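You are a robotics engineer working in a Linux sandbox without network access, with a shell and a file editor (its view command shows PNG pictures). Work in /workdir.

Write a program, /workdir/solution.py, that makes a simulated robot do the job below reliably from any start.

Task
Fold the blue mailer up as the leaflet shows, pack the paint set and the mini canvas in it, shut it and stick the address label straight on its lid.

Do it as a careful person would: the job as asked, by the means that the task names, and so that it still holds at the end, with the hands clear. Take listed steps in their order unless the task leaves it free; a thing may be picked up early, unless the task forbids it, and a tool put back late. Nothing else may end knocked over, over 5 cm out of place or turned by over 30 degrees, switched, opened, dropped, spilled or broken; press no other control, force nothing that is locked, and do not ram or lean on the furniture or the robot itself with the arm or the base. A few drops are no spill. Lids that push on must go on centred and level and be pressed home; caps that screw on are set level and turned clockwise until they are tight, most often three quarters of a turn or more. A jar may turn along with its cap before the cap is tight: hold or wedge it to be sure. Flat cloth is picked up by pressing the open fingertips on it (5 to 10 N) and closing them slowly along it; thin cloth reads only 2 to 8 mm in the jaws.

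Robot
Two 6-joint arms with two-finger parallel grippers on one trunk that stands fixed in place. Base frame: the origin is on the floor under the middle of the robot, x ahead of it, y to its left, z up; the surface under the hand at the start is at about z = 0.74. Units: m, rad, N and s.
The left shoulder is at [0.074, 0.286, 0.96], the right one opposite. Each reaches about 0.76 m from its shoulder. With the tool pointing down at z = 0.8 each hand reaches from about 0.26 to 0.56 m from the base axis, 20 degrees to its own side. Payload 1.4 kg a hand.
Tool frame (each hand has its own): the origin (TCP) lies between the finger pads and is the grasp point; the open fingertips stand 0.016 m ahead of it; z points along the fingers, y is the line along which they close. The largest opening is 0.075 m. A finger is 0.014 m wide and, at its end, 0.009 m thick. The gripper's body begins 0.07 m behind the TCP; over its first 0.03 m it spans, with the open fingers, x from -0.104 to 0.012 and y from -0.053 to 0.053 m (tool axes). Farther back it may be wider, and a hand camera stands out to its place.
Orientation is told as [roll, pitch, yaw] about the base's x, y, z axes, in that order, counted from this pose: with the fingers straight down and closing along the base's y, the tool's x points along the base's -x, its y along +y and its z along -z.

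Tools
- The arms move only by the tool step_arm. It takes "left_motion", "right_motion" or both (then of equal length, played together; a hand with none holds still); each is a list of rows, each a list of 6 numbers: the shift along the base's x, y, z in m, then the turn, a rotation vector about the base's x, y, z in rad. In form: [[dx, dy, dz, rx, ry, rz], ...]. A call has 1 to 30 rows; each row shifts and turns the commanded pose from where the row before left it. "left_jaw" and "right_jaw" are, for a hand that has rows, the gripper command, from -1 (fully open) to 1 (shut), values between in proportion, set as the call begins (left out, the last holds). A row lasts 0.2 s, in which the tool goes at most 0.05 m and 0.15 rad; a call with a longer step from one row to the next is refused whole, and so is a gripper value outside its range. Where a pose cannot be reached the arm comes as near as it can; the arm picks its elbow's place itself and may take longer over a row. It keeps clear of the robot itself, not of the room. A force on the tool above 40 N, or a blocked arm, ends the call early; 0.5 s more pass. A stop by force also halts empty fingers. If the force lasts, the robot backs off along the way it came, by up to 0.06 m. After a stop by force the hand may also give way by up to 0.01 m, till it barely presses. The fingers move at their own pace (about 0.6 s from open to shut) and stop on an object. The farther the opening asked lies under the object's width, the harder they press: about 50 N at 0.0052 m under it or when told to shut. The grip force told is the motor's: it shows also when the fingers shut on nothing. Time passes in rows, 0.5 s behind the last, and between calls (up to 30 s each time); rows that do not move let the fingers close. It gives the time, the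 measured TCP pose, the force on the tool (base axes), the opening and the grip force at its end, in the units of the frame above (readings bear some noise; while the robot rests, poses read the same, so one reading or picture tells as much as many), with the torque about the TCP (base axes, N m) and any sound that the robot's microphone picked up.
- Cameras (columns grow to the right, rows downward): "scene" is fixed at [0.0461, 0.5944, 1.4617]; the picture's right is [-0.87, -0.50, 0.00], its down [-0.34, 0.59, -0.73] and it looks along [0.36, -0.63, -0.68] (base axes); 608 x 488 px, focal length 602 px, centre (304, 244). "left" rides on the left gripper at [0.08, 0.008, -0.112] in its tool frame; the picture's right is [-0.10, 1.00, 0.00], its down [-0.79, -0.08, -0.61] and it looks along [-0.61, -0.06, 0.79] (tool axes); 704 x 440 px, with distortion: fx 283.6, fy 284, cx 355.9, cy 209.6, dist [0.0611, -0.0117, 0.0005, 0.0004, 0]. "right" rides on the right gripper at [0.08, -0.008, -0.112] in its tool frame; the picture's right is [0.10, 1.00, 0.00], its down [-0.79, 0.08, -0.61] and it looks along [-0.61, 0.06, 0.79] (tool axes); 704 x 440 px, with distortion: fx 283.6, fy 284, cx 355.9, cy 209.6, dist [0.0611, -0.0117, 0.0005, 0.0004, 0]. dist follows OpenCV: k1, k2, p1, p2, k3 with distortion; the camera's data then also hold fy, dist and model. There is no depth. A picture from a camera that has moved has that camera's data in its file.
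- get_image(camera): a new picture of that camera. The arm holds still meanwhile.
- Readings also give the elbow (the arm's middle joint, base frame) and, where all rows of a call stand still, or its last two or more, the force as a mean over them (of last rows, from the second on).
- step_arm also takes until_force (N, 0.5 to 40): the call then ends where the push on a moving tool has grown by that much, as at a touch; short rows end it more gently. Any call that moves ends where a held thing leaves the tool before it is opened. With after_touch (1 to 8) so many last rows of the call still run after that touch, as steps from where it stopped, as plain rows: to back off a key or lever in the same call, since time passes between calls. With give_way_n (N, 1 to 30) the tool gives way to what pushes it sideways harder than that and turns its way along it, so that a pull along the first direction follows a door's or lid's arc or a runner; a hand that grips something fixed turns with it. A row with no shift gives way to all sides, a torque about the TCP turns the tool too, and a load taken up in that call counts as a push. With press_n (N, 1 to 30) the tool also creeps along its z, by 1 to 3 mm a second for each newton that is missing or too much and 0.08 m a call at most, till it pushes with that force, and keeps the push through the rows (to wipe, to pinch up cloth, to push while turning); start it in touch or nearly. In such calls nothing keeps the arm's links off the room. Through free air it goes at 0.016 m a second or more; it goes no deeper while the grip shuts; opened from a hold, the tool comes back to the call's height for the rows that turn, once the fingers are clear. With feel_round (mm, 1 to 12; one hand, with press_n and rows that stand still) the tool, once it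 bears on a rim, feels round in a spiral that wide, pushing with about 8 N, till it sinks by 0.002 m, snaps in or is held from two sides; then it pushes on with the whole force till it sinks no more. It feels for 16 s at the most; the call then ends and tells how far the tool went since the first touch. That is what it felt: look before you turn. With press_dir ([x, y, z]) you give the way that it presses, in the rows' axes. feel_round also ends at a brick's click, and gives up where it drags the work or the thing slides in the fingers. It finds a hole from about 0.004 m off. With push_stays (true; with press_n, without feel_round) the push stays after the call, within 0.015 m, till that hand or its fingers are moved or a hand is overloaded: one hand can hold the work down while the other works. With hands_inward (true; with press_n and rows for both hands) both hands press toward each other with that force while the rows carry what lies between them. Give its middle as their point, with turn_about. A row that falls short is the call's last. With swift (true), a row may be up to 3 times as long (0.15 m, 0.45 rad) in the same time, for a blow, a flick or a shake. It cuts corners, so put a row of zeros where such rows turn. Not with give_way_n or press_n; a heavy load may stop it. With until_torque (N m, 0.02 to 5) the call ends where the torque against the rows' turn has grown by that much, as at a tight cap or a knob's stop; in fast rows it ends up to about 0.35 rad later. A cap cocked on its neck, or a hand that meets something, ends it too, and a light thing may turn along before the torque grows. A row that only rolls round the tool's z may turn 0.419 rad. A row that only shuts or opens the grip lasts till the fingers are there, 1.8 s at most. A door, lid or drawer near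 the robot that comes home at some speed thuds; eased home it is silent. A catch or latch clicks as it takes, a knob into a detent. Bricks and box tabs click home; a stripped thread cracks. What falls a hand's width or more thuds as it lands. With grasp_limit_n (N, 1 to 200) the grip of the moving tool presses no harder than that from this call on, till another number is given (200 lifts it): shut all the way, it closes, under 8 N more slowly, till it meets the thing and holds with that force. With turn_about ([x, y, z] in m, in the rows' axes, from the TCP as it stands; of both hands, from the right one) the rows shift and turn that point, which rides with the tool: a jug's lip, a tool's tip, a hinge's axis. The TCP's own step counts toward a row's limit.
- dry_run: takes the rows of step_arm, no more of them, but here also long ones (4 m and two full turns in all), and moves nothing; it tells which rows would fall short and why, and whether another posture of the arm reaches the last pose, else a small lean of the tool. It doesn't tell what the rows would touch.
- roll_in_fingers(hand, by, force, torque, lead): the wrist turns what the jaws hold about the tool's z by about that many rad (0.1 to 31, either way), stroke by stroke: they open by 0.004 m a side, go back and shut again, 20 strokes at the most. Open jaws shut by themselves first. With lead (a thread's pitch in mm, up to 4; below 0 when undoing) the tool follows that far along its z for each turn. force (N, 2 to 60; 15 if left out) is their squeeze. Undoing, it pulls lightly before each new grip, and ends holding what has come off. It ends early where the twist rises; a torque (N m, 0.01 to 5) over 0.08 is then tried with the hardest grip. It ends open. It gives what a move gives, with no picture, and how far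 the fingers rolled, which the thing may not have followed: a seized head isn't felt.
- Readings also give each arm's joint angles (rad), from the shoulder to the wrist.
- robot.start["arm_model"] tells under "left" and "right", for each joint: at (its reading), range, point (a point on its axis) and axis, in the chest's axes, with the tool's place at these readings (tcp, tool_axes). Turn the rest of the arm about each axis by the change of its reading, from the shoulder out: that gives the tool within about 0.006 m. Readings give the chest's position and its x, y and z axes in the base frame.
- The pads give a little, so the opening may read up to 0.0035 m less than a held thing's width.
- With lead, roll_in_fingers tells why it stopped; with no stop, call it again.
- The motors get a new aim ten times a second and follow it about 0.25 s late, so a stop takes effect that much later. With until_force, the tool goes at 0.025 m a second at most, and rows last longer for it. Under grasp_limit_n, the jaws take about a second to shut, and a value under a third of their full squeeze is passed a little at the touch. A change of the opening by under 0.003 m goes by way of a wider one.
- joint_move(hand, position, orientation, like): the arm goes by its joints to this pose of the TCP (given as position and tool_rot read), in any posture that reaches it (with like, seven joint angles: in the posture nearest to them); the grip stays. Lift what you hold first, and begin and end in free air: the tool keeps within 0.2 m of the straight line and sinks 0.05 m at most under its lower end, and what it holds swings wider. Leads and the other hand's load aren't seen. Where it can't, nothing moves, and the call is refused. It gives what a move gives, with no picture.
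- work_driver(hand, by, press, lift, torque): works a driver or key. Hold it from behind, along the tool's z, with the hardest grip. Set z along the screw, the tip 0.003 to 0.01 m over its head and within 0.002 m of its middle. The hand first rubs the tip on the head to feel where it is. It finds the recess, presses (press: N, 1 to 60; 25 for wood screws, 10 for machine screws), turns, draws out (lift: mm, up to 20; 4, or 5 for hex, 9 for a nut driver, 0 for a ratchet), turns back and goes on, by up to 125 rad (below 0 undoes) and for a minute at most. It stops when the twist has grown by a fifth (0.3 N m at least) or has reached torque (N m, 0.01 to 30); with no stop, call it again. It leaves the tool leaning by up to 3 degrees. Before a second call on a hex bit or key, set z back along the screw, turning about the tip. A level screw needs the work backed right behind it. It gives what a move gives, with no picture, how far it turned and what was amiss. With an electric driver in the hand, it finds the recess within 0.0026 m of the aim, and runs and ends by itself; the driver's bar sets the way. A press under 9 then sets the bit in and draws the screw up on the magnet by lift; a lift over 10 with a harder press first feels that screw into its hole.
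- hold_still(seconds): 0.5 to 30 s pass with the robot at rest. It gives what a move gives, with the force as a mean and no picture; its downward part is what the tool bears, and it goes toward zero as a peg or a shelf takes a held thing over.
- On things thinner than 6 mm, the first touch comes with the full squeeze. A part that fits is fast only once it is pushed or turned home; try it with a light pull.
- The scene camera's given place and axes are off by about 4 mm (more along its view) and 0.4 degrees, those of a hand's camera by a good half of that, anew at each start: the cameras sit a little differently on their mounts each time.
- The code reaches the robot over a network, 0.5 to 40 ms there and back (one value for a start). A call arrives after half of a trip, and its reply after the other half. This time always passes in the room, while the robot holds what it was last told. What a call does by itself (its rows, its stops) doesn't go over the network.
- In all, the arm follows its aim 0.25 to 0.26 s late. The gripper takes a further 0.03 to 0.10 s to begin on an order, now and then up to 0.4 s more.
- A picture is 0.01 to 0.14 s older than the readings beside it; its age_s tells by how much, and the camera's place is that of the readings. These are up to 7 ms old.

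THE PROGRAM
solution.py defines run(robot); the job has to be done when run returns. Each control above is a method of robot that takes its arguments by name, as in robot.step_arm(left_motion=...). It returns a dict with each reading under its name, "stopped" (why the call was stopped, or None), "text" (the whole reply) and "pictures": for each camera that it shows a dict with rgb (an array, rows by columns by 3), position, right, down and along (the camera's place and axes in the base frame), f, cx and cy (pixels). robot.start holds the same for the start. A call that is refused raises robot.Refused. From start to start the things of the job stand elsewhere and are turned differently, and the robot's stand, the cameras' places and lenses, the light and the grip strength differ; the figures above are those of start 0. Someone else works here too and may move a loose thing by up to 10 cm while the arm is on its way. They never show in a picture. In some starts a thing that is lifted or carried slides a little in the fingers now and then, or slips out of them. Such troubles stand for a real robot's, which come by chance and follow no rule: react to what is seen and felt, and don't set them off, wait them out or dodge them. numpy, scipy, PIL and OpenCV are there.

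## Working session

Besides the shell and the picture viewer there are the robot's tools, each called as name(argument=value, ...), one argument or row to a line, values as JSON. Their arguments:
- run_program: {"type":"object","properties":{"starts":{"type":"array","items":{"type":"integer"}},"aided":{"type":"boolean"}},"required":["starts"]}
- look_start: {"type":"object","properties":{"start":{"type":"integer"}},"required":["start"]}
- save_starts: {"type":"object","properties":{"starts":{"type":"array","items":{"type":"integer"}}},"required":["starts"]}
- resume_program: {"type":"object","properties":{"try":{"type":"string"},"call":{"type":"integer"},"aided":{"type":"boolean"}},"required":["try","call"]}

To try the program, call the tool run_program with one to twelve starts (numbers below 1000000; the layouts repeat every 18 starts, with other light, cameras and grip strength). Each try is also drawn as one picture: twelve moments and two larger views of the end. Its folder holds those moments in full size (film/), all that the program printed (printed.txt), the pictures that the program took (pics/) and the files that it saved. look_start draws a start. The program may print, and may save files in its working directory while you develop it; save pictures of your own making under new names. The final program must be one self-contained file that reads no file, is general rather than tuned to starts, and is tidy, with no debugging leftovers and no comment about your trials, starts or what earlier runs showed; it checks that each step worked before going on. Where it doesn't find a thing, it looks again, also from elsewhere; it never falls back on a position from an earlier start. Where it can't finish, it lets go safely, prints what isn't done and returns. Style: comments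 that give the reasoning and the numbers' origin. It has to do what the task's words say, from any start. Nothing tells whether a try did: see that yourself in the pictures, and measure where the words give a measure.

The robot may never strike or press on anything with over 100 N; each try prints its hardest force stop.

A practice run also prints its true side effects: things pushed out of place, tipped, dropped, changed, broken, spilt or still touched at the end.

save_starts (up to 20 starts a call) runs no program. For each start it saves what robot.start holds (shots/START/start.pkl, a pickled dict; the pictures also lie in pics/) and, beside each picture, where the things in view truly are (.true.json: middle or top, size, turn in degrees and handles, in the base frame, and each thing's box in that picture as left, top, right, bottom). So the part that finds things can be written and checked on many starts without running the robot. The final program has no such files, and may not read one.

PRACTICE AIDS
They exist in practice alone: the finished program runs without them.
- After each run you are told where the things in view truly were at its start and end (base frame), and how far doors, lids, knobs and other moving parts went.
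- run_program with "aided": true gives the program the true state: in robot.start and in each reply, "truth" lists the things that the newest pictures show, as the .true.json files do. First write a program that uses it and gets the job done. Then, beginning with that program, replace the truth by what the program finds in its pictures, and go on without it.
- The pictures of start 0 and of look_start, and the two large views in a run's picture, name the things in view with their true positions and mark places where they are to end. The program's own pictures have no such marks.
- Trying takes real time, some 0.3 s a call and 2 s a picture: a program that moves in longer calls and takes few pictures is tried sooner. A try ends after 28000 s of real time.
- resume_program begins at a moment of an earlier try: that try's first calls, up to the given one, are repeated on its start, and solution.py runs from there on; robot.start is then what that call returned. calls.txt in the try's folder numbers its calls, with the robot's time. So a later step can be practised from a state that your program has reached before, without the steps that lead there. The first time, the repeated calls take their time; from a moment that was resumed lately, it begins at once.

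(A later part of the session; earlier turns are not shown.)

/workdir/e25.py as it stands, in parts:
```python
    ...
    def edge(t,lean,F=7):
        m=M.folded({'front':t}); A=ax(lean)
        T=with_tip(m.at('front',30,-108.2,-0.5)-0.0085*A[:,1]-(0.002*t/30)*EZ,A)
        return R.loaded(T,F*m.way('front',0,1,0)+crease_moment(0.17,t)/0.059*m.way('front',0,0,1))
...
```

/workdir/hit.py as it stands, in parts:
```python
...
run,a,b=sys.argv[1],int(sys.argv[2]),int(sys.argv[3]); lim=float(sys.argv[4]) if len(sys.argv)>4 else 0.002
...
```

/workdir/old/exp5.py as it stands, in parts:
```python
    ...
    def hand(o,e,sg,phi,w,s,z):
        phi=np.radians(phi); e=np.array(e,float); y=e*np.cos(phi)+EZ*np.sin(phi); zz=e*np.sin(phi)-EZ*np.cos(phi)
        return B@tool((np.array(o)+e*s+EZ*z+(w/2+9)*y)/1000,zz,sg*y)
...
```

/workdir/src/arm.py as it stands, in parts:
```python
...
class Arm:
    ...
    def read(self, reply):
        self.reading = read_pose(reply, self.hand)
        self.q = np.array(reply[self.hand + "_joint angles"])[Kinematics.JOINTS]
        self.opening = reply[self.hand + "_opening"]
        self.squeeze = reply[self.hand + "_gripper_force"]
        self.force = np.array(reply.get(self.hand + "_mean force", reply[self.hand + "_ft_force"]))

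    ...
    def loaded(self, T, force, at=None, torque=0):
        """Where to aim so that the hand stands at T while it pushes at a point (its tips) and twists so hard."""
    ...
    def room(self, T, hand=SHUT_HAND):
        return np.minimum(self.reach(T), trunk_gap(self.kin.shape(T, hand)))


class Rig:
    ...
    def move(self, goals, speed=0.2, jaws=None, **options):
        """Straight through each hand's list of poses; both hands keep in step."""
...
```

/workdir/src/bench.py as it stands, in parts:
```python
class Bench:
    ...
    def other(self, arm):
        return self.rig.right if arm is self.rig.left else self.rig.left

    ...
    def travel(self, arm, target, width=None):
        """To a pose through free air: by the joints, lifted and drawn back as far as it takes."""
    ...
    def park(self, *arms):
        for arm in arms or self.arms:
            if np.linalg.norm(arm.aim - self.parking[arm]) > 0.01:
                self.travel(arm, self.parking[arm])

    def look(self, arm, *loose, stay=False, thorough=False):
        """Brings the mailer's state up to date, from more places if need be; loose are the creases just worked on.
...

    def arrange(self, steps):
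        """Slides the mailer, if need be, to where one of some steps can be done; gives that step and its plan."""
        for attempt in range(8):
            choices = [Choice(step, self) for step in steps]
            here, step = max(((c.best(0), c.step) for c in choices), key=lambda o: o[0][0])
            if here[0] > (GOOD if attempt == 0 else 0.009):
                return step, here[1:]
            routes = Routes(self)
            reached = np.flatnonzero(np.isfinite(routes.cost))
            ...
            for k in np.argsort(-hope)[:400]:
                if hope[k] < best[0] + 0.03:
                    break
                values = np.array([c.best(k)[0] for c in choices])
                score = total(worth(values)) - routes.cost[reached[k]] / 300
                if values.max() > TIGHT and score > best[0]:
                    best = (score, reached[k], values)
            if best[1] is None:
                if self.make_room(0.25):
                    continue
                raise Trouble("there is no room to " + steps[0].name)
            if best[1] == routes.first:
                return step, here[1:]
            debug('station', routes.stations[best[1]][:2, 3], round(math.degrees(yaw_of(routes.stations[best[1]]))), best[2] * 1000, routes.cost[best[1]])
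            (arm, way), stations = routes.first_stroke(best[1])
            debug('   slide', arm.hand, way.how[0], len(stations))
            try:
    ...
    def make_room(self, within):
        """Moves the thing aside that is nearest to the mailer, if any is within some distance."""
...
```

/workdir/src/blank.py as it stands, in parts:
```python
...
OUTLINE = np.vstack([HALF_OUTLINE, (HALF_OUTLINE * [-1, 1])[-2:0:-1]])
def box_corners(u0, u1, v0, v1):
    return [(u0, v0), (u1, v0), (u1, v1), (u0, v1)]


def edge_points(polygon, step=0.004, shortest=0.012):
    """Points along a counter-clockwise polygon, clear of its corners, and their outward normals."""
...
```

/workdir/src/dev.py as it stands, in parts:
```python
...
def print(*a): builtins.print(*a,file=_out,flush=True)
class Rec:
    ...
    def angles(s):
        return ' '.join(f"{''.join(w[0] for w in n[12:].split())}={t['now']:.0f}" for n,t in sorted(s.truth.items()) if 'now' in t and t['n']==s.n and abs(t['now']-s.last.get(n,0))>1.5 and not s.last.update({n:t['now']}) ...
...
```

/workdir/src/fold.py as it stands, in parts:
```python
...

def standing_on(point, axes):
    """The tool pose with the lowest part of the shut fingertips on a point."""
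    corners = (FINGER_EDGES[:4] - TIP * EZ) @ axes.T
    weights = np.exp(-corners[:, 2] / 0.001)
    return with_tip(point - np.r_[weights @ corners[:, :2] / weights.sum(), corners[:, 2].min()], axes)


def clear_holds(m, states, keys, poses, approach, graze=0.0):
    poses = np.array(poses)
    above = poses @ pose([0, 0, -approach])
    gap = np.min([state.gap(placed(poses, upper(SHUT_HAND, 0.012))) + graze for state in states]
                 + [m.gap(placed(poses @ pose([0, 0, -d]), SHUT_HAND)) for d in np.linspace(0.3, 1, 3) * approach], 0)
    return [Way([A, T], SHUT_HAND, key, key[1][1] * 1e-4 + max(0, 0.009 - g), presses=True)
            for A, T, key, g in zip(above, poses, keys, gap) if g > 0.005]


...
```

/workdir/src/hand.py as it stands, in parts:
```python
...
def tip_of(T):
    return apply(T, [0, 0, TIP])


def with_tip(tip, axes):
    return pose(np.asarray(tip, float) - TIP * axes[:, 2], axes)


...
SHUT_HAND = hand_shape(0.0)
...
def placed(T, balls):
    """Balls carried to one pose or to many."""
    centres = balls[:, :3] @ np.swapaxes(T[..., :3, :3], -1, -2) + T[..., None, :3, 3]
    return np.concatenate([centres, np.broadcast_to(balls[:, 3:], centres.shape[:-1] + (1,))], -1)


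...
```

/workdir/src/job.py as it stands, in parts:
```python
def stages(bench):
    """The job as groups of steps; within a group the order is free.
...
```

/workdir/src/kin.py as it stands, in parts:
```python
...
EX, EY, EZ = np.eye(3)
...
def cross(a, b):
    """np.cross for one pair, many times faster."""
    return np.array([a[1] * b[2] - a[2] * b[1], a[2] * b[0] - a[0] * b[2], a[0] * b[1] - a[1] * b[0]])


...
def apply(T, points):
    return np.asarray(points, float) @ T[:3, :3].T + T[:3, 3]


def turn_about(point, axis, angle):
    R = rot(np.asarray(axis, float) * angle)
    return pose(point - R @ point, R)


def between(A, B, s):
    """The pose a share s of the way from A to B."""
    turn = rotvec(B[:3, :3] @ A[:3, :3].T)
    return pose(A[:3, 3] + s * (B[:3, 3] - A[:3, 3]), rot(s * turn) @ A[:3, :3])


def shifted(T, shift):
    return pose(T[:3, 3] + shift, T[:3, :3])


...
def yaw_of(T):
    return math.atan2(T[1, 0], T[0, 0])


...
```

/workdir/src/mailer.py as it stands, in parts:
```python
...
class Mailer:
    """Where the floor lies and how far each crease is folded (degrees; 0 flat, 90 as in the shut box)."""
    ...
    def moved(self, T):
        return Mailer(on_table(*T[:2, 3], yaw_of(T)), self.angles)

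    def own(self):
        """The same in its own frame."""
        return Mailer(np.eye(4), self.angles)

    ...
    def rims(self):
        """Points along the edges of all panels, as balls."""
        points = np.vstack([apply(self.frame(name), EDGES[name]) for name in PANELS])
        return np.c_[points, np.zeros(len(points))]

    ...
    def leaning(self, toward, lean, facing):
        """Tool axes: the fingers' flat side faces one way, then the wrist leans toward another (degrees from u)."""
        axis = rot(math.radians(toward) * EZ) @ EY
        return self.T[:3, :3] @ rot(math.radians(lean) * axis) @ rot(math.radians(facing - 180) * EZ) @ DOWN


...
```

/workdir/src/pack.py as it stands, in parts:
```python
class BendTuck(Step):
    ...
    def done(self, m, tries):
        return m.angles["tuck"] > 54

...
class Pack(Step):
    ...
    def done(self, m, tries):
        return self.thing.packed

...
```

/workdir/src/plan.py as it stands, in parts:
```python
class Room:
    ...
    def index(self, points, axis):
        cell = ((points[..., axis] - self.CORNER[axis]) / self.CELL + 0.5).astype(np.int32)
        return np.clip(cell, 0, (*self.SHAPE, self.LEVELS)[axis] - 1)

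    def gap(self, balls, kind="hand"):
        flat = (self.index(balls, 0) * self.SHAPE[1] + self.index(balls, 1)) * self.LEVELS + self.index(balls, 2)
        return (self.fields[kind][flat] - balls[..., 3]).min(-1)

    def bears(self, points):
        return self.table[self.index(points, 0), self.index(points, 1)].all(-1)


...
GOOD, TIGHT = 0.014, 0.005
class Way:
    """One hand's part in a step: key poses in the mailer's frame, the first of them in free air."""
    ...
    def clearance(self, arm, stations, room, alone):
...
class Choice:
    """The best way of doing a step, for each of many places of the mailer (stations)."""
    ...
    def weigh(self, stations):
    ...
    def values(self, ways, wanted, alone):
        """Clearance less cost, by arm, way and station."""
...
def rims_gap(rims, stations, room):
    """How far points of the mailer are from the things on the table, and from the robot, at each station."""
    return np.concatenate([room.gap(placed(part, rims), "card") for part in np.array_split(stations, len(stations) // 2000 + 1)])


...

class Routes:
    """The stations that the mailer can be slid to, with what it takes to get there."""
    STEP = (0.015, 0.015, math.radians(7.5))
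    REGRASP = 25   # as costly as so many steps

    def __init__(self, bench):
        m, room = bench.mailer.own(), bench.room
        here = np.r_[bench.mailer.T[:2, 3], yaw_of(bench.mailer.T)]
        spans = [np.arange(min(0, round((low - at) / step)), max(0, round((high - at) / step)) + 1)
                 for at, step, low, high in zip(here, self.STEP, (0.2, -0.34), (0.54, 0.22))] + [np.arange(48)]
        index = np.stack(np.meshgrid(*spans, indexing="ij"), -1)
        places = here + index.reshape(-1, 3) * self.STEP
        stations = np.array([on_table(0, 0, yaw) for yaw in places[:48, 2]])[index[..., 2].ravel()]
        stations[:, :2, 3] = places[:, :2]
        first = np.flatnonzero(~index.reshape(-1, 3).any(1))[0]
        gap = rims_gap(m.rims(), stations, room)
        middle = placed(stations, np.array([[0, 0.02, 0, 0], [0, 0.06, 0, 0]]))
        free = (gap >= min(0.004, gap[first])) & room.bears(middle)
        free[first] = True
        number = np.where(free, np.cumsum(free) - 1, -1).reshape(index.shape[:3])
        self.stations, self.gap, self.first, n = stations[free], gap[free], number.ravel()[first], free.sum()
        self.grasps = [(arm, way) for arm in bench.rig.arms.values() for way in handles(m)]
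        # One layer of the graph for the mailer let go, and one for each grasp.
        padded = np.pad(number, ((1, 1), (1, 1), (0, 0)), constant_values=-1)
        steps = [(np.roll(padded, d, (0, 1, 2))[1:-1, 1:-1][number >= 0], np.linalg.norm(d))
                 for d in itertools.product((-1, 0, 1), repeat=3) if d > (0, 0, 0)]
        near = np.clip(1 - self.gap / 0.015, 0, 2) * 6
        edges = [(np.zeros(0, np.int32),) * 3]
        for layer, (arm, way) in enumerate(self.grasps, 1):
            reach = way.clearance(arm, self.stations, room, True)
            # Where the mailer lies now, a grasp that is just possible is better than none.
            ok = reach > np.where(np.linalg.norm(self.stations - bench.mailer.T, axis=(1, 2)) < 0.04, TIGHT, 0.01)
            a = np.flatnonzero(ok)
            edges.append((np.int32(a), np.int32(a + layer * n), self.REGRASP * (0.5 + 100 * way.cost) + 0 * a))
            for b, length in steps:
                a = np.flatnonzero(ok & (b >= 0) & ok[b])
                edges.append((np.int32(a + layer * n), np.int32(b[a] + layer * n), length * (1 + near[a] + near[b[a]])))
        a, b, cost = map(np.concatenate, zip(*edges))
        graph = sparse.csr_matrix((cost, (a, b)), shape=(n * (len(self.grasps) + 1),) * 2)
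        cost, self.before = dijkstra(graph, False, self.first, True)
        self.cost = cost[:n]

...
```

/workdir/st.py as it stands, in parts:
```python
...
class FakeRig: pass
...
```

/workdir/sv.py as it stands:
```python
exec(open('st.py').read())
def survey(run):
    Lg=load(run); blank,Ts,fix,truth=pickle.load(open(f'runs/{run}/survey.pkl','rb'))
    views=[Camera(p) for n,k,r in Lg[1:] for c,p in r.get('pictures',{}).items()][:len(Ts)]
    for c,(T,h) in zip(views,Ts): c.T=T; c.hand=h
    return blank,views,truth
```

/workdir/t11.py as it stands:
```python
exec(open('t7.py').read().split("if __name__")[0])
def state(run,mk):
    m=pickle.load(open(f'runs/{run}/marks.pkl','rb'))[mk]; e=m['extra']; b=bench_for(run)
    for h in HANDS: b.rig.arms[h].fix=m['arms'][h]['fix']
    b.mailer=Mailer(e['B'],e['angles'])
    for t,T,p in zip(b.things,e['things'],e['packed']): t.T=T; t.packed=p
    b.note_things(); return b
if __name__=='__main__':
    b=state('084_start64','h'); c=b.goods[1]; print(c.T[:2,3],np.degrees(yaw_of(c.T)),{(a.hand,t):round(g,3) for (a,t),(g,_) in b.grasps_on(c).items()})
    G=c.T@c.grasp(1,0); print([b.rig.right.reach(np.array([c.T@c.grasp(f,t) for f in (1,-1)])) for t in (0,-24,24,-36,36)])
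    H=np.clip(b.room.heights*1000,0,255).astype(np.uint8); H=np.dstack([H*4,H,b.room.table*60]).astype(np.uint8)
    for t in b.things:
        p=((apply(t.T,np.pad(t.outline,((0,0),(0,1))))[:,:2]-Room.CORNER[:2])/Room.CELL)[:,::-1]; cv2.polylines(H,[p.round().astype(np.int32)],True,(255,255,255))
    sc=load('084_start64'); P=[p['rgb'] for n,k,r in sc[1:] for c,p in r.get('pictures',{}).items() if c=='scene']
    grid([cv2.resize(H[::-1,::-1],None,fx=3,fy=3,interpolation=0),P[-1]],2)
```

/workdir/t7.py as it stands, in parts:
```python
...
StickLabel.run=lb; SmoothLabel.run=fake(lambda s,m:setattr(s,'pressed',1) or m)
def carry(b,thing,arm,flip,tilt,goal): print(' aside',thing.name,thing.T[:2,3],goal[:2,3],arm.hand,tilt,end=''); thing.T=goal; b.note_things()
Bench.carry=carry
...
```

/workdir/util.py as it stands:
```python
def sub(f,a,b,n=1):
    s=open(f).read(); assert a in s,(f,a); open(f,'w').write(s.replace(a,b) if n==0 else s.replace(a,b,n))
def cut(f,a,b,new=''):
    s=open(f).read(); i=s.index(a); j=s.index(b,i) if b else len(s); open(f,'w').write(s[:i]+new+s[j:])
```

```bash
cd /workdir; export OMP_NUM_THREADS=1 OPENBLAS_NUM_THREADS=1; sed -n 1,60p src/blank.py; cat src/dev.py; cat build.py; cat e55.py; cat o
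```

```text
CARD = 0.003
# The right half of the blank's outline (mm): x along the floor, y towards the lid.
HALF_OUTLINE = np.array([
    (0, -98), (7, -101), (10, -108.2), (85, -108.2), (88, -105.6), (105.6, -104.4), (131, -89.8), (131, -55),
    (128, -52), (131, -50.3), (149.4, -50.3), (149.4, -46), (154, -46), (212, -43), (212, -9), (215, -7),
    (215, 7), (212, 9), (212, 43), (154, 46), (149.4, 46), (149.4, 50.3), (131, 50.3), (128, 52), (131, 55),
    (131, 89.8), (105.6, 104.4), (88, 105.6), (85, 108.2), (79, 109.5), (90, 113.2), (103, 121.2), (116, 134.3),
    (128, 150), (128, 177.4), (79.8, 195.4), (79.4, 202.5), (73.6, 203), (73.7, 235), (71, 243), (66.3, 249.3),
    (59.6, 253.5), (52, 255.3), (0, 255.3)]) / 1000
OUTLINE = np.vstack([HALF_OUTLINE, (HALF_OUTLINE * [-1, 1])[-2:0:-1]])


def box_corners(u0, u1, v0, v1):
    return [(u0, v0), (u1, v0), (u1, v1), (u0, v1)]


def edge_points(polygon, step=0.004, shortest=0.012):
    """Points along a counter-clockwise polygon, clear of its corners, and their outward normals."""
    points, normals = [], []
    for a, b in zip(polygon, np.roll(polygon, -1, 0)):
        length = np.linalg.norm(b - a)
        if length >= shortest:
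            t = (b - a) / length
            for s in np.linspace(0.003, length - 0.003, int((length - 0.006) / step) + 1):
                points.append([*(a + t * s), 0])
                normals.append([t[1], -t[0], 0])
    return np.array(points), np.array(normals)


RIM, RIM_NORMALS = edge_points(OUTLINE)


def match_rim(camera, T, blank, reach):
    """Where the flat blank's rim shows against the table, up to reach pixels from where it is expected.

    Gives the rim's points (blank frame), the pixels found and the direction in which each was sought.
    """
    normals = RIM_NORMALS @ blank[:3, :3].T
    # Where the cut face is turned to the camera, its lower edge borders on the table.
    facing = ((T[:3, 3] - apply(blank, RIM)) * normals).sum(1) > 0
    local = RIM + np.where(facing, 0, CARD)[:, None] * EZ
    points = apply(blank, local)
    p = camera.project(points, T)
    t = camera.project(points + 0.001 * np.cross(EZ, normals), T) - p
    n = np.c_[t[:, 1], -t[:, 0]]
    n /= np.linalg.norm(n, axis=1)[:, None] + 1e-9
    n *= np.sign(((camera.project(points + 0.001 * normals, T) - p) * n).sum(1))[:, None]
    s = np.arange(-reach - 4, reach + 4.01, 0.5)
    pixels = p[:, None] + s[None, :, None] * n[:, None]
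    blue, chroma = sample(camera.blue, pixels), sample(camera.chroma, pixels)
    good = (blue[:, :-16] > 0.22) & (blue[:, 16:] < -0.03) & camera.inside(pixels[:, 8:-8], 4)
    drop = (chroma[:, 6:-10] - chroma[:, 10:-6]) * good
    best = np.argmax(drop * (1 - 0.3 * np.abs(s[8:-8]) / reach), 1)
    ok = good[np.arange(len(best)), best]
    window = best[:, None] + np.arange(2, 15)
    weight = np.maximum(-np.diff(np.take_along_axis(chroma, window, 1)), 0) ** 2
    offset = (weight * (s[window][:, :-1] + 0.25)).sum(1) / (weight.sum(1) + 1e-6)
    return local[ok], (p + offset[:, None] * n)[ok], n[ok]


import pickle,base64,builtins,traceback
np.set_printoptions(precision=2,suppress=True,linewidth=200)
_out=open('out.txt','w')
def print(*a): builtins.print(*a,file=_out,flush=True)
class Rec:
    """development only: records all replies"""
    def __init__(s, robot):
        s.r=robot; s.start=robot.start; s.Refused=robot.Refused; s.log=[('start',{},robot.start)]; s.n=N0; s.truth={}; s.marks={}; s.last={}
        s.see(robot.start)
    def see(s,r):
        for t in r.get('truth',[]): s.truth[t['name']]=dict(t,n=s.n)
    def __getattr__(s,name):
        f=getattr(s.r,name)
        def g(**k):
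            s.n+=1; r=f(**k); s.see(r)
            rr=dict(r,n=s.n)
            if 'pictures' in rr:
                rr['pictures']={c:dict(p,rgb=s.keep(p['rgb'])) for c,p in rr['pictures'].items()}
            s.log.append((name,k,rr)); return r
        return g
    def keep(s,rgb):
        name=f'p{s.n}.png'; cv2.imwrite(name,np.asarray(rgb),[cv2.IMWRITE_PNG_COMPRESSION,1]); return name
    def angles(s):
        return ' '.join(f"{''.join(w[0] for w in n[12:].split())}={t['now']:.0f}" for n,t in sorted(s.truth.items()) if 'now' in t and t['n']==s.n and abs(t['now']-s.last.get(n,0))>1.5 and not s.last.update({n:t['now']}))
    def save(s): pickle.dump(s.log,open('log.pkl','wb')); pickle.dump(LOOKS,open('looks.pkl','wb'))
def mark(rig,name,**extra):
    r=rig.robot; d={h:{k:v for k,v in a.__dict__.items() if k!='kin'} for h,a in rig.arms.items()}
    r.marks[name]=dict(n=r.n,arms=d,kin={h:a.kin.__dict__ for h,a in rig.arms.items()},extra=extra,scene=rig.scene)
    r.marks[name]=pickle.loads(pickle.dumps(r.marks[name]))
    pickle.dump(r.marks,open('marks.pkl','wb')); print('== mark',name,r.n)
job=run
def run(robot):
    rec=Rec(robot)
    try: job(rec)
    except Exception: print(traceback.format_exc()); builtins.print('EXC')
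    finally: rec.save()
import sys,pickle,base64
# build.py exp.py [run mark]...
mods=[l.strip() for l in open('src/ORDER')]
s=''.join(open(f'src/{m}.py').read() for m in mods)
s+='\nN0=0\nSTATE=None\n'+open('src/dev.py').read()
for run,mk in zip(sys.argv[2::2],sys.argv[3::2]):
    m=pickle.load(open(f'runs/{run}/marks.pkl','rb'))[mk]
    s+=f"\nif __import__('os').getcwd().endswith('start{run.split('start')[1]}'):\n    STATE=pickle.loads(base64.b64decode({base64.b64encode(pickle.dumps(m))!r}))\n    N0={m['n']}\n"
    print('resume',run,m['n'])
s+=open(sys.argv[1]).read()
compile(s,'solution.py','exec')
open('solution.py','w').write(s)
_survey,_do,_look=Bench.survey,Bench.do,Rig.look
def survey(b):
    b.G=np.eye(4); b.stage=0; _survey(b); LOOKS.append(dict(scene=b.rig.scene,things=[t.T for t in b.things]))
    if aided(b):
        B,_=true_mailer(b,0); b.G=b.mailer.T@inv(B)
        for t in b.things: debug_found(b,t)
def do(b,steps):
    keep(b,'abcdefghijklmnop'[b.stage]); b.stage+=1
    try: _do(b,steps)
    except Trouble: keep(b,'z'); raise
def look(rig,name):
    c=_look(rig,name); c.n=rig.robot.n; return c
Bench.survey,Bench.do,Rig.look=survey,do,look
#!/bin/bash
n=$(ls runs|tail -1|cut -c1-3); for d in runs/${1:-$n}_*; do echo "## $d"; sed 's/np.float64//g; s/\(\.[0-9][0-9][0-9]\)[0-9]\{5,\}/\1/g; s/  */ /g' $d/out.txt | grep -v '^ *[~^]*$'; done
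```

```bash
cd /workdir; export OMP_NUM_THREADS=1 OPENBLAS_NUM_THREADS=1; cat > /tmp/p.py <<'E'
exec(open('util.py').read())
f='src/bench.py'
sub(f,'''    def arrange(self, steps):''','''    def shove(self, choices):
        """Pushes the flat blank by its cut edge toward where some step can be done. Tells if it found a way to."""
        m, best = self.mailer, (-np.inf,)
        for point, out in zip(*edge_points(OUTLINE, 0.03)):
            # The finger comes down 0.007 m off the edge. The blank may go less far than foreseen, or farther.
            stations = m.T @ np.array([pushed(point, -out, length) for length in (0.035, 0.05, 0.065)])
            if rims_gap(m.rims(), stations, self.room).min() < 0.006 or not self.room.bears(placed(stations, MIDDLE)).all():
                continue
            for arm, turn in itertools.product(self.arms, (90, 180, 270)):
                axes = m.own().leaning(0, 0, math.degrees(math.atan2(out[1], out[0])) + turn)
                first, last = (with_tip(point + along * out, axes) for along in (0.014, -0.043))
                way = Way([shifted(first, 0.05 * EZ), first, last, shifted(last, 0.05 * EZ)], SHUT_HAND, None)
                if (m.own().gap(placed(first, SHUT_HAND)) > 0.003 and self.room.bears((m.T @ way.poses)[:, :3, 3])
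                        and way.clearance(arm, m.T[None], self.room, True)[0] > 0.01):
                    for choice in choices:
                        choice.weigh(stations)
                    worth = np.clip([choice.value for choice in choices], 0, 0.02).max(0).mean()
                    worth -= 0.1 * np.linalg.norm(placed(stations[1], MIDDLE)[1, :2] - [0.37, -0.03])
                    best = max(best, (worth, arm, way, stations[1]), key=lambda option: option[0])
                    break
        if len(best) == 1:
            return False
        _, arm, way, station = best
        debug('shove', arm.hand, tip_of(way.poses[1]) * 1000, station[:2, 3], math.degrees(yaw_of(station)), best[0])
        above, first, last, away = m.T @ way.poses
        self.park(self.other(arm))
        self.travel(arm, above, 0)
        self.rig.move({arm: shifted(first, 0.008 * EZ)}, speed=0.1)
        self.rig.move({arm: [arm.loaded(T, -4 * EZ) for T in (first, last)] + [shifted(between(last, first, 0.1), 0.008 * EZ)]}, speed=0.03)
        self.rig.move({arm: away}, speed=0.1)
        self.mailer = m.moved(station)
        self.look(arm, thorough=True)
        return True

    def arrange(self, steps):''')
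sub(f,'''                if self.make_room(0.25):''','''                if max(self.mailer.angles.values()) < 30 and attempt < 4 and self.shove(choices) or self.make_room(0.25):''')
f='src/plan.py'
sub(f,'''class Routes:''','''MIDDLE = np.array([[0, 0.02, 0, 0], [0, 0.06, 0, 0]])   # the mailer's centre of weight lies between these


def pushed(point, way, length):
    """How the flat blank moves when a point of it is pushed; its friction acts about 0.13 m from its middle."""
    middle = MIDDLE[:, :3].mean(0)
    lever = cross(point - middle, way)[2]
    shift = length / (1 + (lever / 0.13) ** 2)
    return shifted(turn_about(middle, EZ, shift * lever / 0.13 ** 2), shift * way)


class Routes:''')
sub(f,'''        middle = placed(stations, np.array([[0, 0.02, 0, 0], [0, 0.06, 0, 0]]))
        free = (gap >= min(0.004, gap[first])) & room.bears(middle)''','''        free = (gap >= min(0.004, gap[first])) & room.bears(placed(stations, MIDDLE))''')
E
python3 /tmp/p.py
cat > t28.py <<'E'
exec(open("t16.py").read().rsplit("if __name"+"__",1)[0])
def debug(*a):
    if a[0] in('shove','station'): print(*a)
FakeRig.move=lambda *a,**k:None
for dx,dy,yaw in ((0,0,0),(0,0,10),(0,0,-10),(0,0,180),(0,0.1,150),(0,-0.05,90+33),(0,0,-33)):
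    b=state('086_start81','a'); b.travel=lambda *a:None; t=time.time()
    T=b.mailer.T; c=apply(T,[0,0.06,0]); b.mailer=Mailer(shifted(turn_about(c,EZ,np.radians(yaw))@T,[dx,dy,0]))
    try: s,p=b.arrange(stages(b)[0]); print(dx,dy,yaw,s.flap,p[0].hand,round(Choice(s,b).best(0)[0],3),round(time.time()-t))
    except Trouble as e: print(dx,dy,yaw,e)
E
python3 t28.py
```

```text
shove right [-209.73   57.14    0.  ] [ 0.53 -0.09] 43.0494327854607 0.005158807274397352
0 0 0 tuck right 0.028 4
0 0 10 ('wing', 1) left 0.02 0
shove left [-49.  269.3   0. ] [ 0.53 -0.13] 30.42989044779409 -0.007671698504841824
shove right [-209.73   57.14    0.  ] [ 0.54 -0.14] 40.322354385743154 0.005253010484831221
0 0 -10 tuck right 0.028 6
0 0 180 ('top', 1) left 0.023 0
shove left [115.05 113.47   0.  ] [0.49 0.11] -165.82784700744065 -0.015618232550374426
shove left [209.73  57.14   0.  ] [0.5  0.12] -175.72031094538968 -0.01580218013464264
shove left [146.4  64.3   0. ] [0.5  0.14] 173.33857973156918 -0.016749432907630576
shove left [209.73 -57.14   0.  ] [0.49 0.13] -176.68300696752186 -0.016016531836195287
 aside paint set [ 0.51 -0.41] [ 0.54 -0.48] right -12 aside canvas [ 0.36 -0.44] [ 0.36 -0.48] right 00 0.1 150 there is no room to crease the front flap
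0 -0.05 123 ('wing', -1) right 0.028 0
shove left [-123.82  122.31    0.  ] [ 0.49 -0.08] -10.790690520711808 -0.008734567558525206
shove left [-130.09  191.56    0.  ] [ 0.5  -0.12] -1.676737722577714 -0.01020785108441506
0 0 -33 ('top', -1) right 0.006 6
```

```bash
cd /workdir; export OMP_NUM_THREADS=1 OPENBLAS_NUM_THREADS=1; cat > /tmp/p.py <<'E'
exec(open('util.py').read())
f='src/bench.py'
cut(f,'    def shove(self, choices):','        for point, out in zip','''    def shove(self, choices, routes):
        """Pushes the flat blank by its cut edge toward where some step can be done. Tells if it found a way to."""
        m, best, corners = self.mailer, (-np.inf,), np.pad(box_corners(-0.1, 0.1, -0.05, 0.15), ((0, 0), (0, 2)))

        def values(stations):
            for choice in choices:
                choice.weigh(stations)
            return np.clip([choice.value for choice in choices], 0, 0.02).max(0)

        def apart(stations, T):
            return np.linalg.norm(placed(stations, corners) - placed(T, corners), axis=-1).mean(-1)

        near = routes.stations[np.argsort(apart(routes.stations, m.T))[:3000:2]]
        good = near[values(near) > GOOD]
''')
cut(f,'''                    for choice in choices:
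                        choice.weigh(stations)
                    worth''','                    best = max(','''                    worth = values(stations).mean() - 0.2 * apart(good, stations[1]).min(initial=1)
''')
sub(f,'self.shove(choices) or','self.shove(choices, routes) or')
E
python3 /tmp/p.py; python3 t28.py
```

```text
shove right [-209.73   57.14    0.  ] [ 0.53 -0.09] 43.0494327854607 0.015566625660078597
0 0 0 tuck right 0.028 3
0 0 10 ('wing', 1) left 0.02 0
shove left [-49.  269.3   0. ] [ 0.53 -0.13] 30.42989044779409 0.0024537671416719376
shove right [-209.73   57.14    0.  ] [ 0.54 -0.14] 40.322354385743154 0.018332778217136338
0 0 -10 tuck right 0.028 6
0 0 180 ('top', 1) left 0.023 0
shove left [115.05 113.47   0.  ] [0.49 0.11] -165.82784700744065 -0.016198810733369384
shove left [ 115.18 -115.04    0.  ] [0.52 0.07] -162.11039348151772 -0.013276392201676136
shove left [209.73 -57.14   0.  ] [0.52 0.05] -152.1319801806088 -0.014436576825483877
shove left [209.73  57.14   0.  ] [0.52 0.07] -162.02444411855782 -0.014745363448496893
 aside paint set [ 0.51 -0.41] [ 0.54 -0.48] right -12 aside canvas [ 0.36 -0.44] [ 0.36 -0.48] right 00 0.1 150 there is no room to crease the front flap
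0 -0.05 123 ('wing', -1) right 0.028 0
shove left [-123.82  122.31    0.  ] [ 0.49 -0.08] -10.790690520711808 -0.0007842856870949218
shove left [-142.   174.4    0. ] [ 0.51 -0.08] -21.80300851097113 -0.0017572467793399334
shove left [-209.73  -57.14    0.  ] [ 0.51 -0.07] -31.781421811880083 -0.002383107843092461
shove left [-209.73  -57.14    0.  ] [ 0.51 -0.05] -41.75983511278904 -0.0014365420174592943
 aside paint set [ 0.51 -0.41] [ 0.54 -0.48] right -12 aside canvas [ 0.36 -0.44] [ 0.36 -0.48] right 00 0 -33 there is no room to crease the front flap
```

```bash
cd /workdir; export OMP_NUM_THREADS=1 OPENBLAS_NUM_THREADS=1; cat > /tmp/p.py <<'E'
exec(open('util.py').read())
f='src/bench.py'
cut(f,'''            for arm, turn in itertools.product(self.arms, (90, 180, 270)):''','''                way = Way([shifted(first, 0.05''','''            # Leaning toward the robot, the fingers reach the far edges too.
            for lean, arm, turn in itertools.product((0, 18, 32), self.arms, (90, 180, 270)):
                axes = m.own().leaning(180 - math.degrees(yaw_of(m.T)), lean, math.degrees(math.atan2(out[1], out[0])) + turn)
                first, last = (standing_on(point + along * out, axes) for along in (0.015, -0.043))
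''')
sub(f,'(m.own().gap(placed(first, SHUT_HAND)) > 0.003','(m.own().gap(placed(first, SHUT_HAND)) > 0.002')
sub(f,'comes down 0.007 m off the edge. The blank may go less far than foreseen, or farther.','comes down 0.008 m off the edge; the blank may go less far than foreseen, or farther.')
s=open('src/fold.py').read(); i=s.index('def standing_on'); j=s.index('def clear_holds'); fn=s[i:j]; open('src/fold.py','w').write(s[:i]+s[j:])
open('src/hand.py','a').write('\n\n'+fn.rstrip()+'\n')
E
python3 /tmp/p.py; python3 t28.py
```

```text
shove left [139.15 100.69   3.13] [ 0.51 -0.13] 23.027796603158695 0.01825736535001016
0 0 0 front right 0.026 5
0 0 10 ('wing', 1) left 0.02 0
shove left [ 95.22 202.84   2.71] [ 0.5 -0.1] 33.85062748139039 0.018202475645663144
0 0 -10 front right 0.025 5
0 0 180 ('top', 1) left 0.023 0
shove left [-132.02  122.83    4.79] [0.47 0.11] 172.2093094792882 -0.011077479977061587
shove left [-153.08  -66.1     2.43] [0.48 0.08] 161.2682001562471 -0.0056853109458893936
shove left [-143.47 -105.02    4.71] [0.45 0.05] 154.3511866663599 0.013835088711415427
0 0.1 150 ('wing', -1) right 0.028 12
0 -0.05 123 ('wing', -1) right 0.028 0
shove left [ 94.06 212.35   4.06] [ 0.46 -0.14] -3.683838754111061 0.0070174454602703416
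0 0 -33 ('top', -1) right 0.016 5
```

```bash
cd /workdir; export OMP_NUM_THREADS=1 OPENBLAS_NUM_THREADS=1; sed -i 's/^def carry(b,thing/FakeRig.move=lambda *a,**k:None; Bench.travel=lambda *a:None\n&/' t7.py; (python3 t7.py 086_start81 086_start79 085_start65 085_start66 085_start67 085_start68 > /tmp/a.txt 2>&1 &  python3 t7.py 085_start69 085_start70 085_start71 085_start72 085_start73 086_start78 > /tmp/b.txt 2>&1; wait); cat /tmp/a.txt /tmp/b.txt | sed "s/slide \([lr]\) [^<]*\? [0-9]* /\1 /g; s/np.float64//g; s/ flap//g" | cut -c1-420
```

```text
 086_start81 <tuck> <wing> <wing> r <front> r <top> <top> <front ear in> r <front ear in> r <back wall> l <back ear in> l <back ear in> <side wall over> r <side wall over> r <tuck> < pack the paint set right (-1, 0) > < pack the canvas right (-1, 0) > r <lid> <label left (0, -1, 35) (None, ((180.0), 30), 90) 180 > <label down> time 62

 086_start79 <top> r <front> <tuck> <top> r <wing> <wing> r <front ear in> r <front ear in> r <back wall> r <back ear in> r <back ear in> <side wall over> r <side wall over> l <tuck> < pack the paint set right (1, -24) > < pack the canvas right (1, -36) > l <lid> <label left (0, -1, 35) (None, ((180.0), 30), 90) 180 > <label down> time 61

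 085_start65 aside canvas [ 0.45 -0.28] [ 0.44 -0.48] right -12 aside paint set [ 0.33 -0.38] [ 0.3  -0.48] right 0 <tuck> r <front> <wing> <wing> r <top> <top> r <front ear in> r <front ear in> r <back wall> r <back ear in> r <back ear in> r <side wall over> r <side wall over> <tuck> < pack the paint set right (1, 0) > < pack the canvas right (1, 0) > r <lid> <label left (0, -1, 35) (None, ((180.0), 30), 90) 180 > <

 085_start66 aside paint set [ 0.43 -0.34] [ 0.38 -0.48] right 0 <top> <wing> r <front> <wing> <tuck> r <top> l <front ear in> r <front ear in> r <back wall> r <back ear in> r <back ear in> <side wall over> l <side wall over> <tuck> < pack the paint set right (1, -36) > < pack the canvas right (1, -36) > l <lid> <label left (0, -1, 35) (None, ((180.0), 30), 90) 180 > <label down> time 57

 085_start67 <top> l <front> <tuck> <wing> <wing> r <top> l <front ear in> l <front ear in> l <back wall> r <back ear in> l <back ear in> l <side wall over> r <side wall over> r <tuck> < pack the paint set right (1, -36) > < pack the canvas right (1, -12) > r <lid> <label left (0, -1, 35) (None, ((180.0), 30), 90) 180 > <label down> time 55

 085_start68 aside canvas [ 0.24 -0.45] [ 0.34 -0.48] right 12 <tuck> r <top> <front> <wing> r <top> r <wing> l <front ear in> l <front ear in> r <back wall> r <back ear in> r <back ear in> r <side wall over> r <side wall over> r <tuck> < pack the paint set right (-1, 0) > < pack the canvas right (-1, 0) > <lid> <label left (0, -1, 35) (None, ((0.0), 30), 270) 0 > <label down> time 45
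MB 708

 085_start69 <front> l <tuck> <top> <wing> r <top> r <wing> r <front ear in> l <front ear in> l <back wall> l <back ear in> l <back ear in> <side wall over> r <side wall over> <tuck> aside paint set [ 0.23 -0.21] [ 0.46 -0.42] right 12 < pack the paint set right (1, 0) > < pack the canvas right (1, 0) > r <lid> <label left (0, 1, 35) (None, ((270.0), 30), 90) 180 > <label down> time 54

 085_start70 <front> <tuck> r <top> <wing> l <wing> <top> r <front ear in> l <front ear in> l <back wall> l <back ear in> l <back ear in> <side wall over> r <side wall over> <tuck> < pack the paint set right (1, -12) > < pack the canvas right (1, -24) > r <lid> <label left (0, 1, 35) (None, ((270.0), 30), 90) 180 > <label down> time 47

 085_start71 <top> r <front> <tuck> <top> <wing> r <wing> r <front ear in> r <front ear in> r <back wall> r <back ear in> r <back ear in> r <side wall over> r <side wall over> <tuck> < pack the paint set right (1, 0) > < pack the canvas right (1, 0) > r <lid> <label left (0, 1, 35) (None, ((270.0), 30), 90) 180 > <label down> time 53

 085_start72 aside paint set [ 0.38 -0.26] [ 0.52 -0.48] right 12 <top> <top> r <front> r <wing> <wing> <tuck> r <front ear in> r <front ear in> r <back wall> r <back ear in> r <back ear in> <side wall over> <side wall over> <tuck> < pack the paint set right (1, 0) > < pack the canvas right (1, 0) > r <lid> <label left (0, -1, 35) (None, ((180.0), 30), 90) 180 > <label down> time 48

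 085_start73 aside paint set [ 0.55 -0.29] [ 0.52 -0.48] right 0 <top> r <front> <tuck> r <wing> <wing> <top> r <front ear in> r <front ear in> r <back wall> <back ear in> r <back ear in> r <side wall over> r <side wall over> r <tuck> < pack the paint set right (-1, 0) > < pack the canvas right (-1, 0) > r <lid> <label left (0, -1, 35) (None, ((0.0), 30), 270) 0 > <label down> time 58

 086_start78 <tuck> <top> r <top> <wing> <wing> r <front> r <front ear in> r <front ear in> r <back wall> r <back ear in> r <back ear in> <side wall over> r <side wall over> r <tuck> r < pack the paint set right (-1, -36) > < pack the canvas right (-1, 0) > <lid> <label left (0, -1, 35) (None, ((0.0), 30), 270) 0 > <label down> time 42
MB 638
```

```bash
cd /workdir; export OMP_NUM_THREADS=1 OPENBLAS_NUM_THREADS=1; free -m; cat > t29.py <<'E'
exec(open("t16.py").read().rsplit("if __name"+"__",1)[0])
import tracemalloc,resource
print('base',resource.getrusage(0).ru_maxrss//1024)
tracemalloc.start()
for mk,k in (('b',1),('f',5),('i',8)):
    b=state('086_start80',mk); tracemalloc.reset_peak(); c0=tracemalloc.get_traced_memory()[0]; R=Routes(b); print(mk,'routes',len(R.stations),len(R.grasps),c0>>20,tracemalloc.get_traced_memory()[1]>>20)
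    tracemalloc.reset_peak(); c=Choice(stages(b)[k][0],b); c.weigh(R.stations[np.random.default_rng(0).permutation(len(R.stations))[:2500]]); [c.best(k) for k in np.argsort(-c.value)[:20]]; print('choice',tracemalloc.get_traced_memory()[1]>>20,resource.getrusage(0).ru_maxrss//1024)
E
python3 t29.py
```

```text
               total        used        free      shared  buff/cache   available
Mem:            3987         364        3442          13         429        3622
Swap:              0           0           0
base 108
b routes 7315 28 70 120
choice 91 409
f routes 18176 40 144 335
choice 156 489
i routes 28546 40 153 443
choice 269 554
```

```bash
cd /workdir; export OMP_NUM_THREADS=1 OPENBLAS_NUM_THREADS=1; cat > /tmp/p.py <<'E'
exec(open('util.py').read())
f='src/plan.py'
cut(f,'        edges = [(np.zeros(0, np.int32),) * 3]','        self.cost = cost[:n]','''        edges = [np.zeros((3, 0), np.float32)]
        for layer, (arm, way) in enumerate(self.grasps, 1):
            reach = way.clearance(arm, self.stations, room, True)
            # Where the mailer lies now, a grasp that is just possible is better than none.
            ok = reach > np.where(np.linalg.norm(self.stations - bench.mailer.T, axis=(1, 2)) < 0.04, TIGHT, 0.01)
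            a = np.flatnonzero(ok)
            edges.append(np.float32([a, a + layer * n, self.REGRASP * (0.5 + 100 * way.cost) + 0 * a]))
            for b, length in steps:
                a = np.flatnonzero(ok & (b >= 0) & ok[b])
                edges.append(np.float32([a + layer * n, b[a] + layer * n, length * (1 + near[a] + near[b[a]])]))
        edges = np.hstack(edges)
        edges = sparse.csr_matrix((edges[2], np.int32(edges[:2])), shape=(n * (len(self.grasps) + 1),) * 2)
        cost, self.before = dijkstra(edges, False, self.first, True)
''')
E
python3 /tmp/p.py; python3 t29.py; cp -r src old/src_087; ./b e55
```

```text
base 108
b routes 7315 28 70 107
choice 91 409
f routes 18176 40 144 274
choice 169 490
i routes 28546 40 223 418
choice 269 585
```

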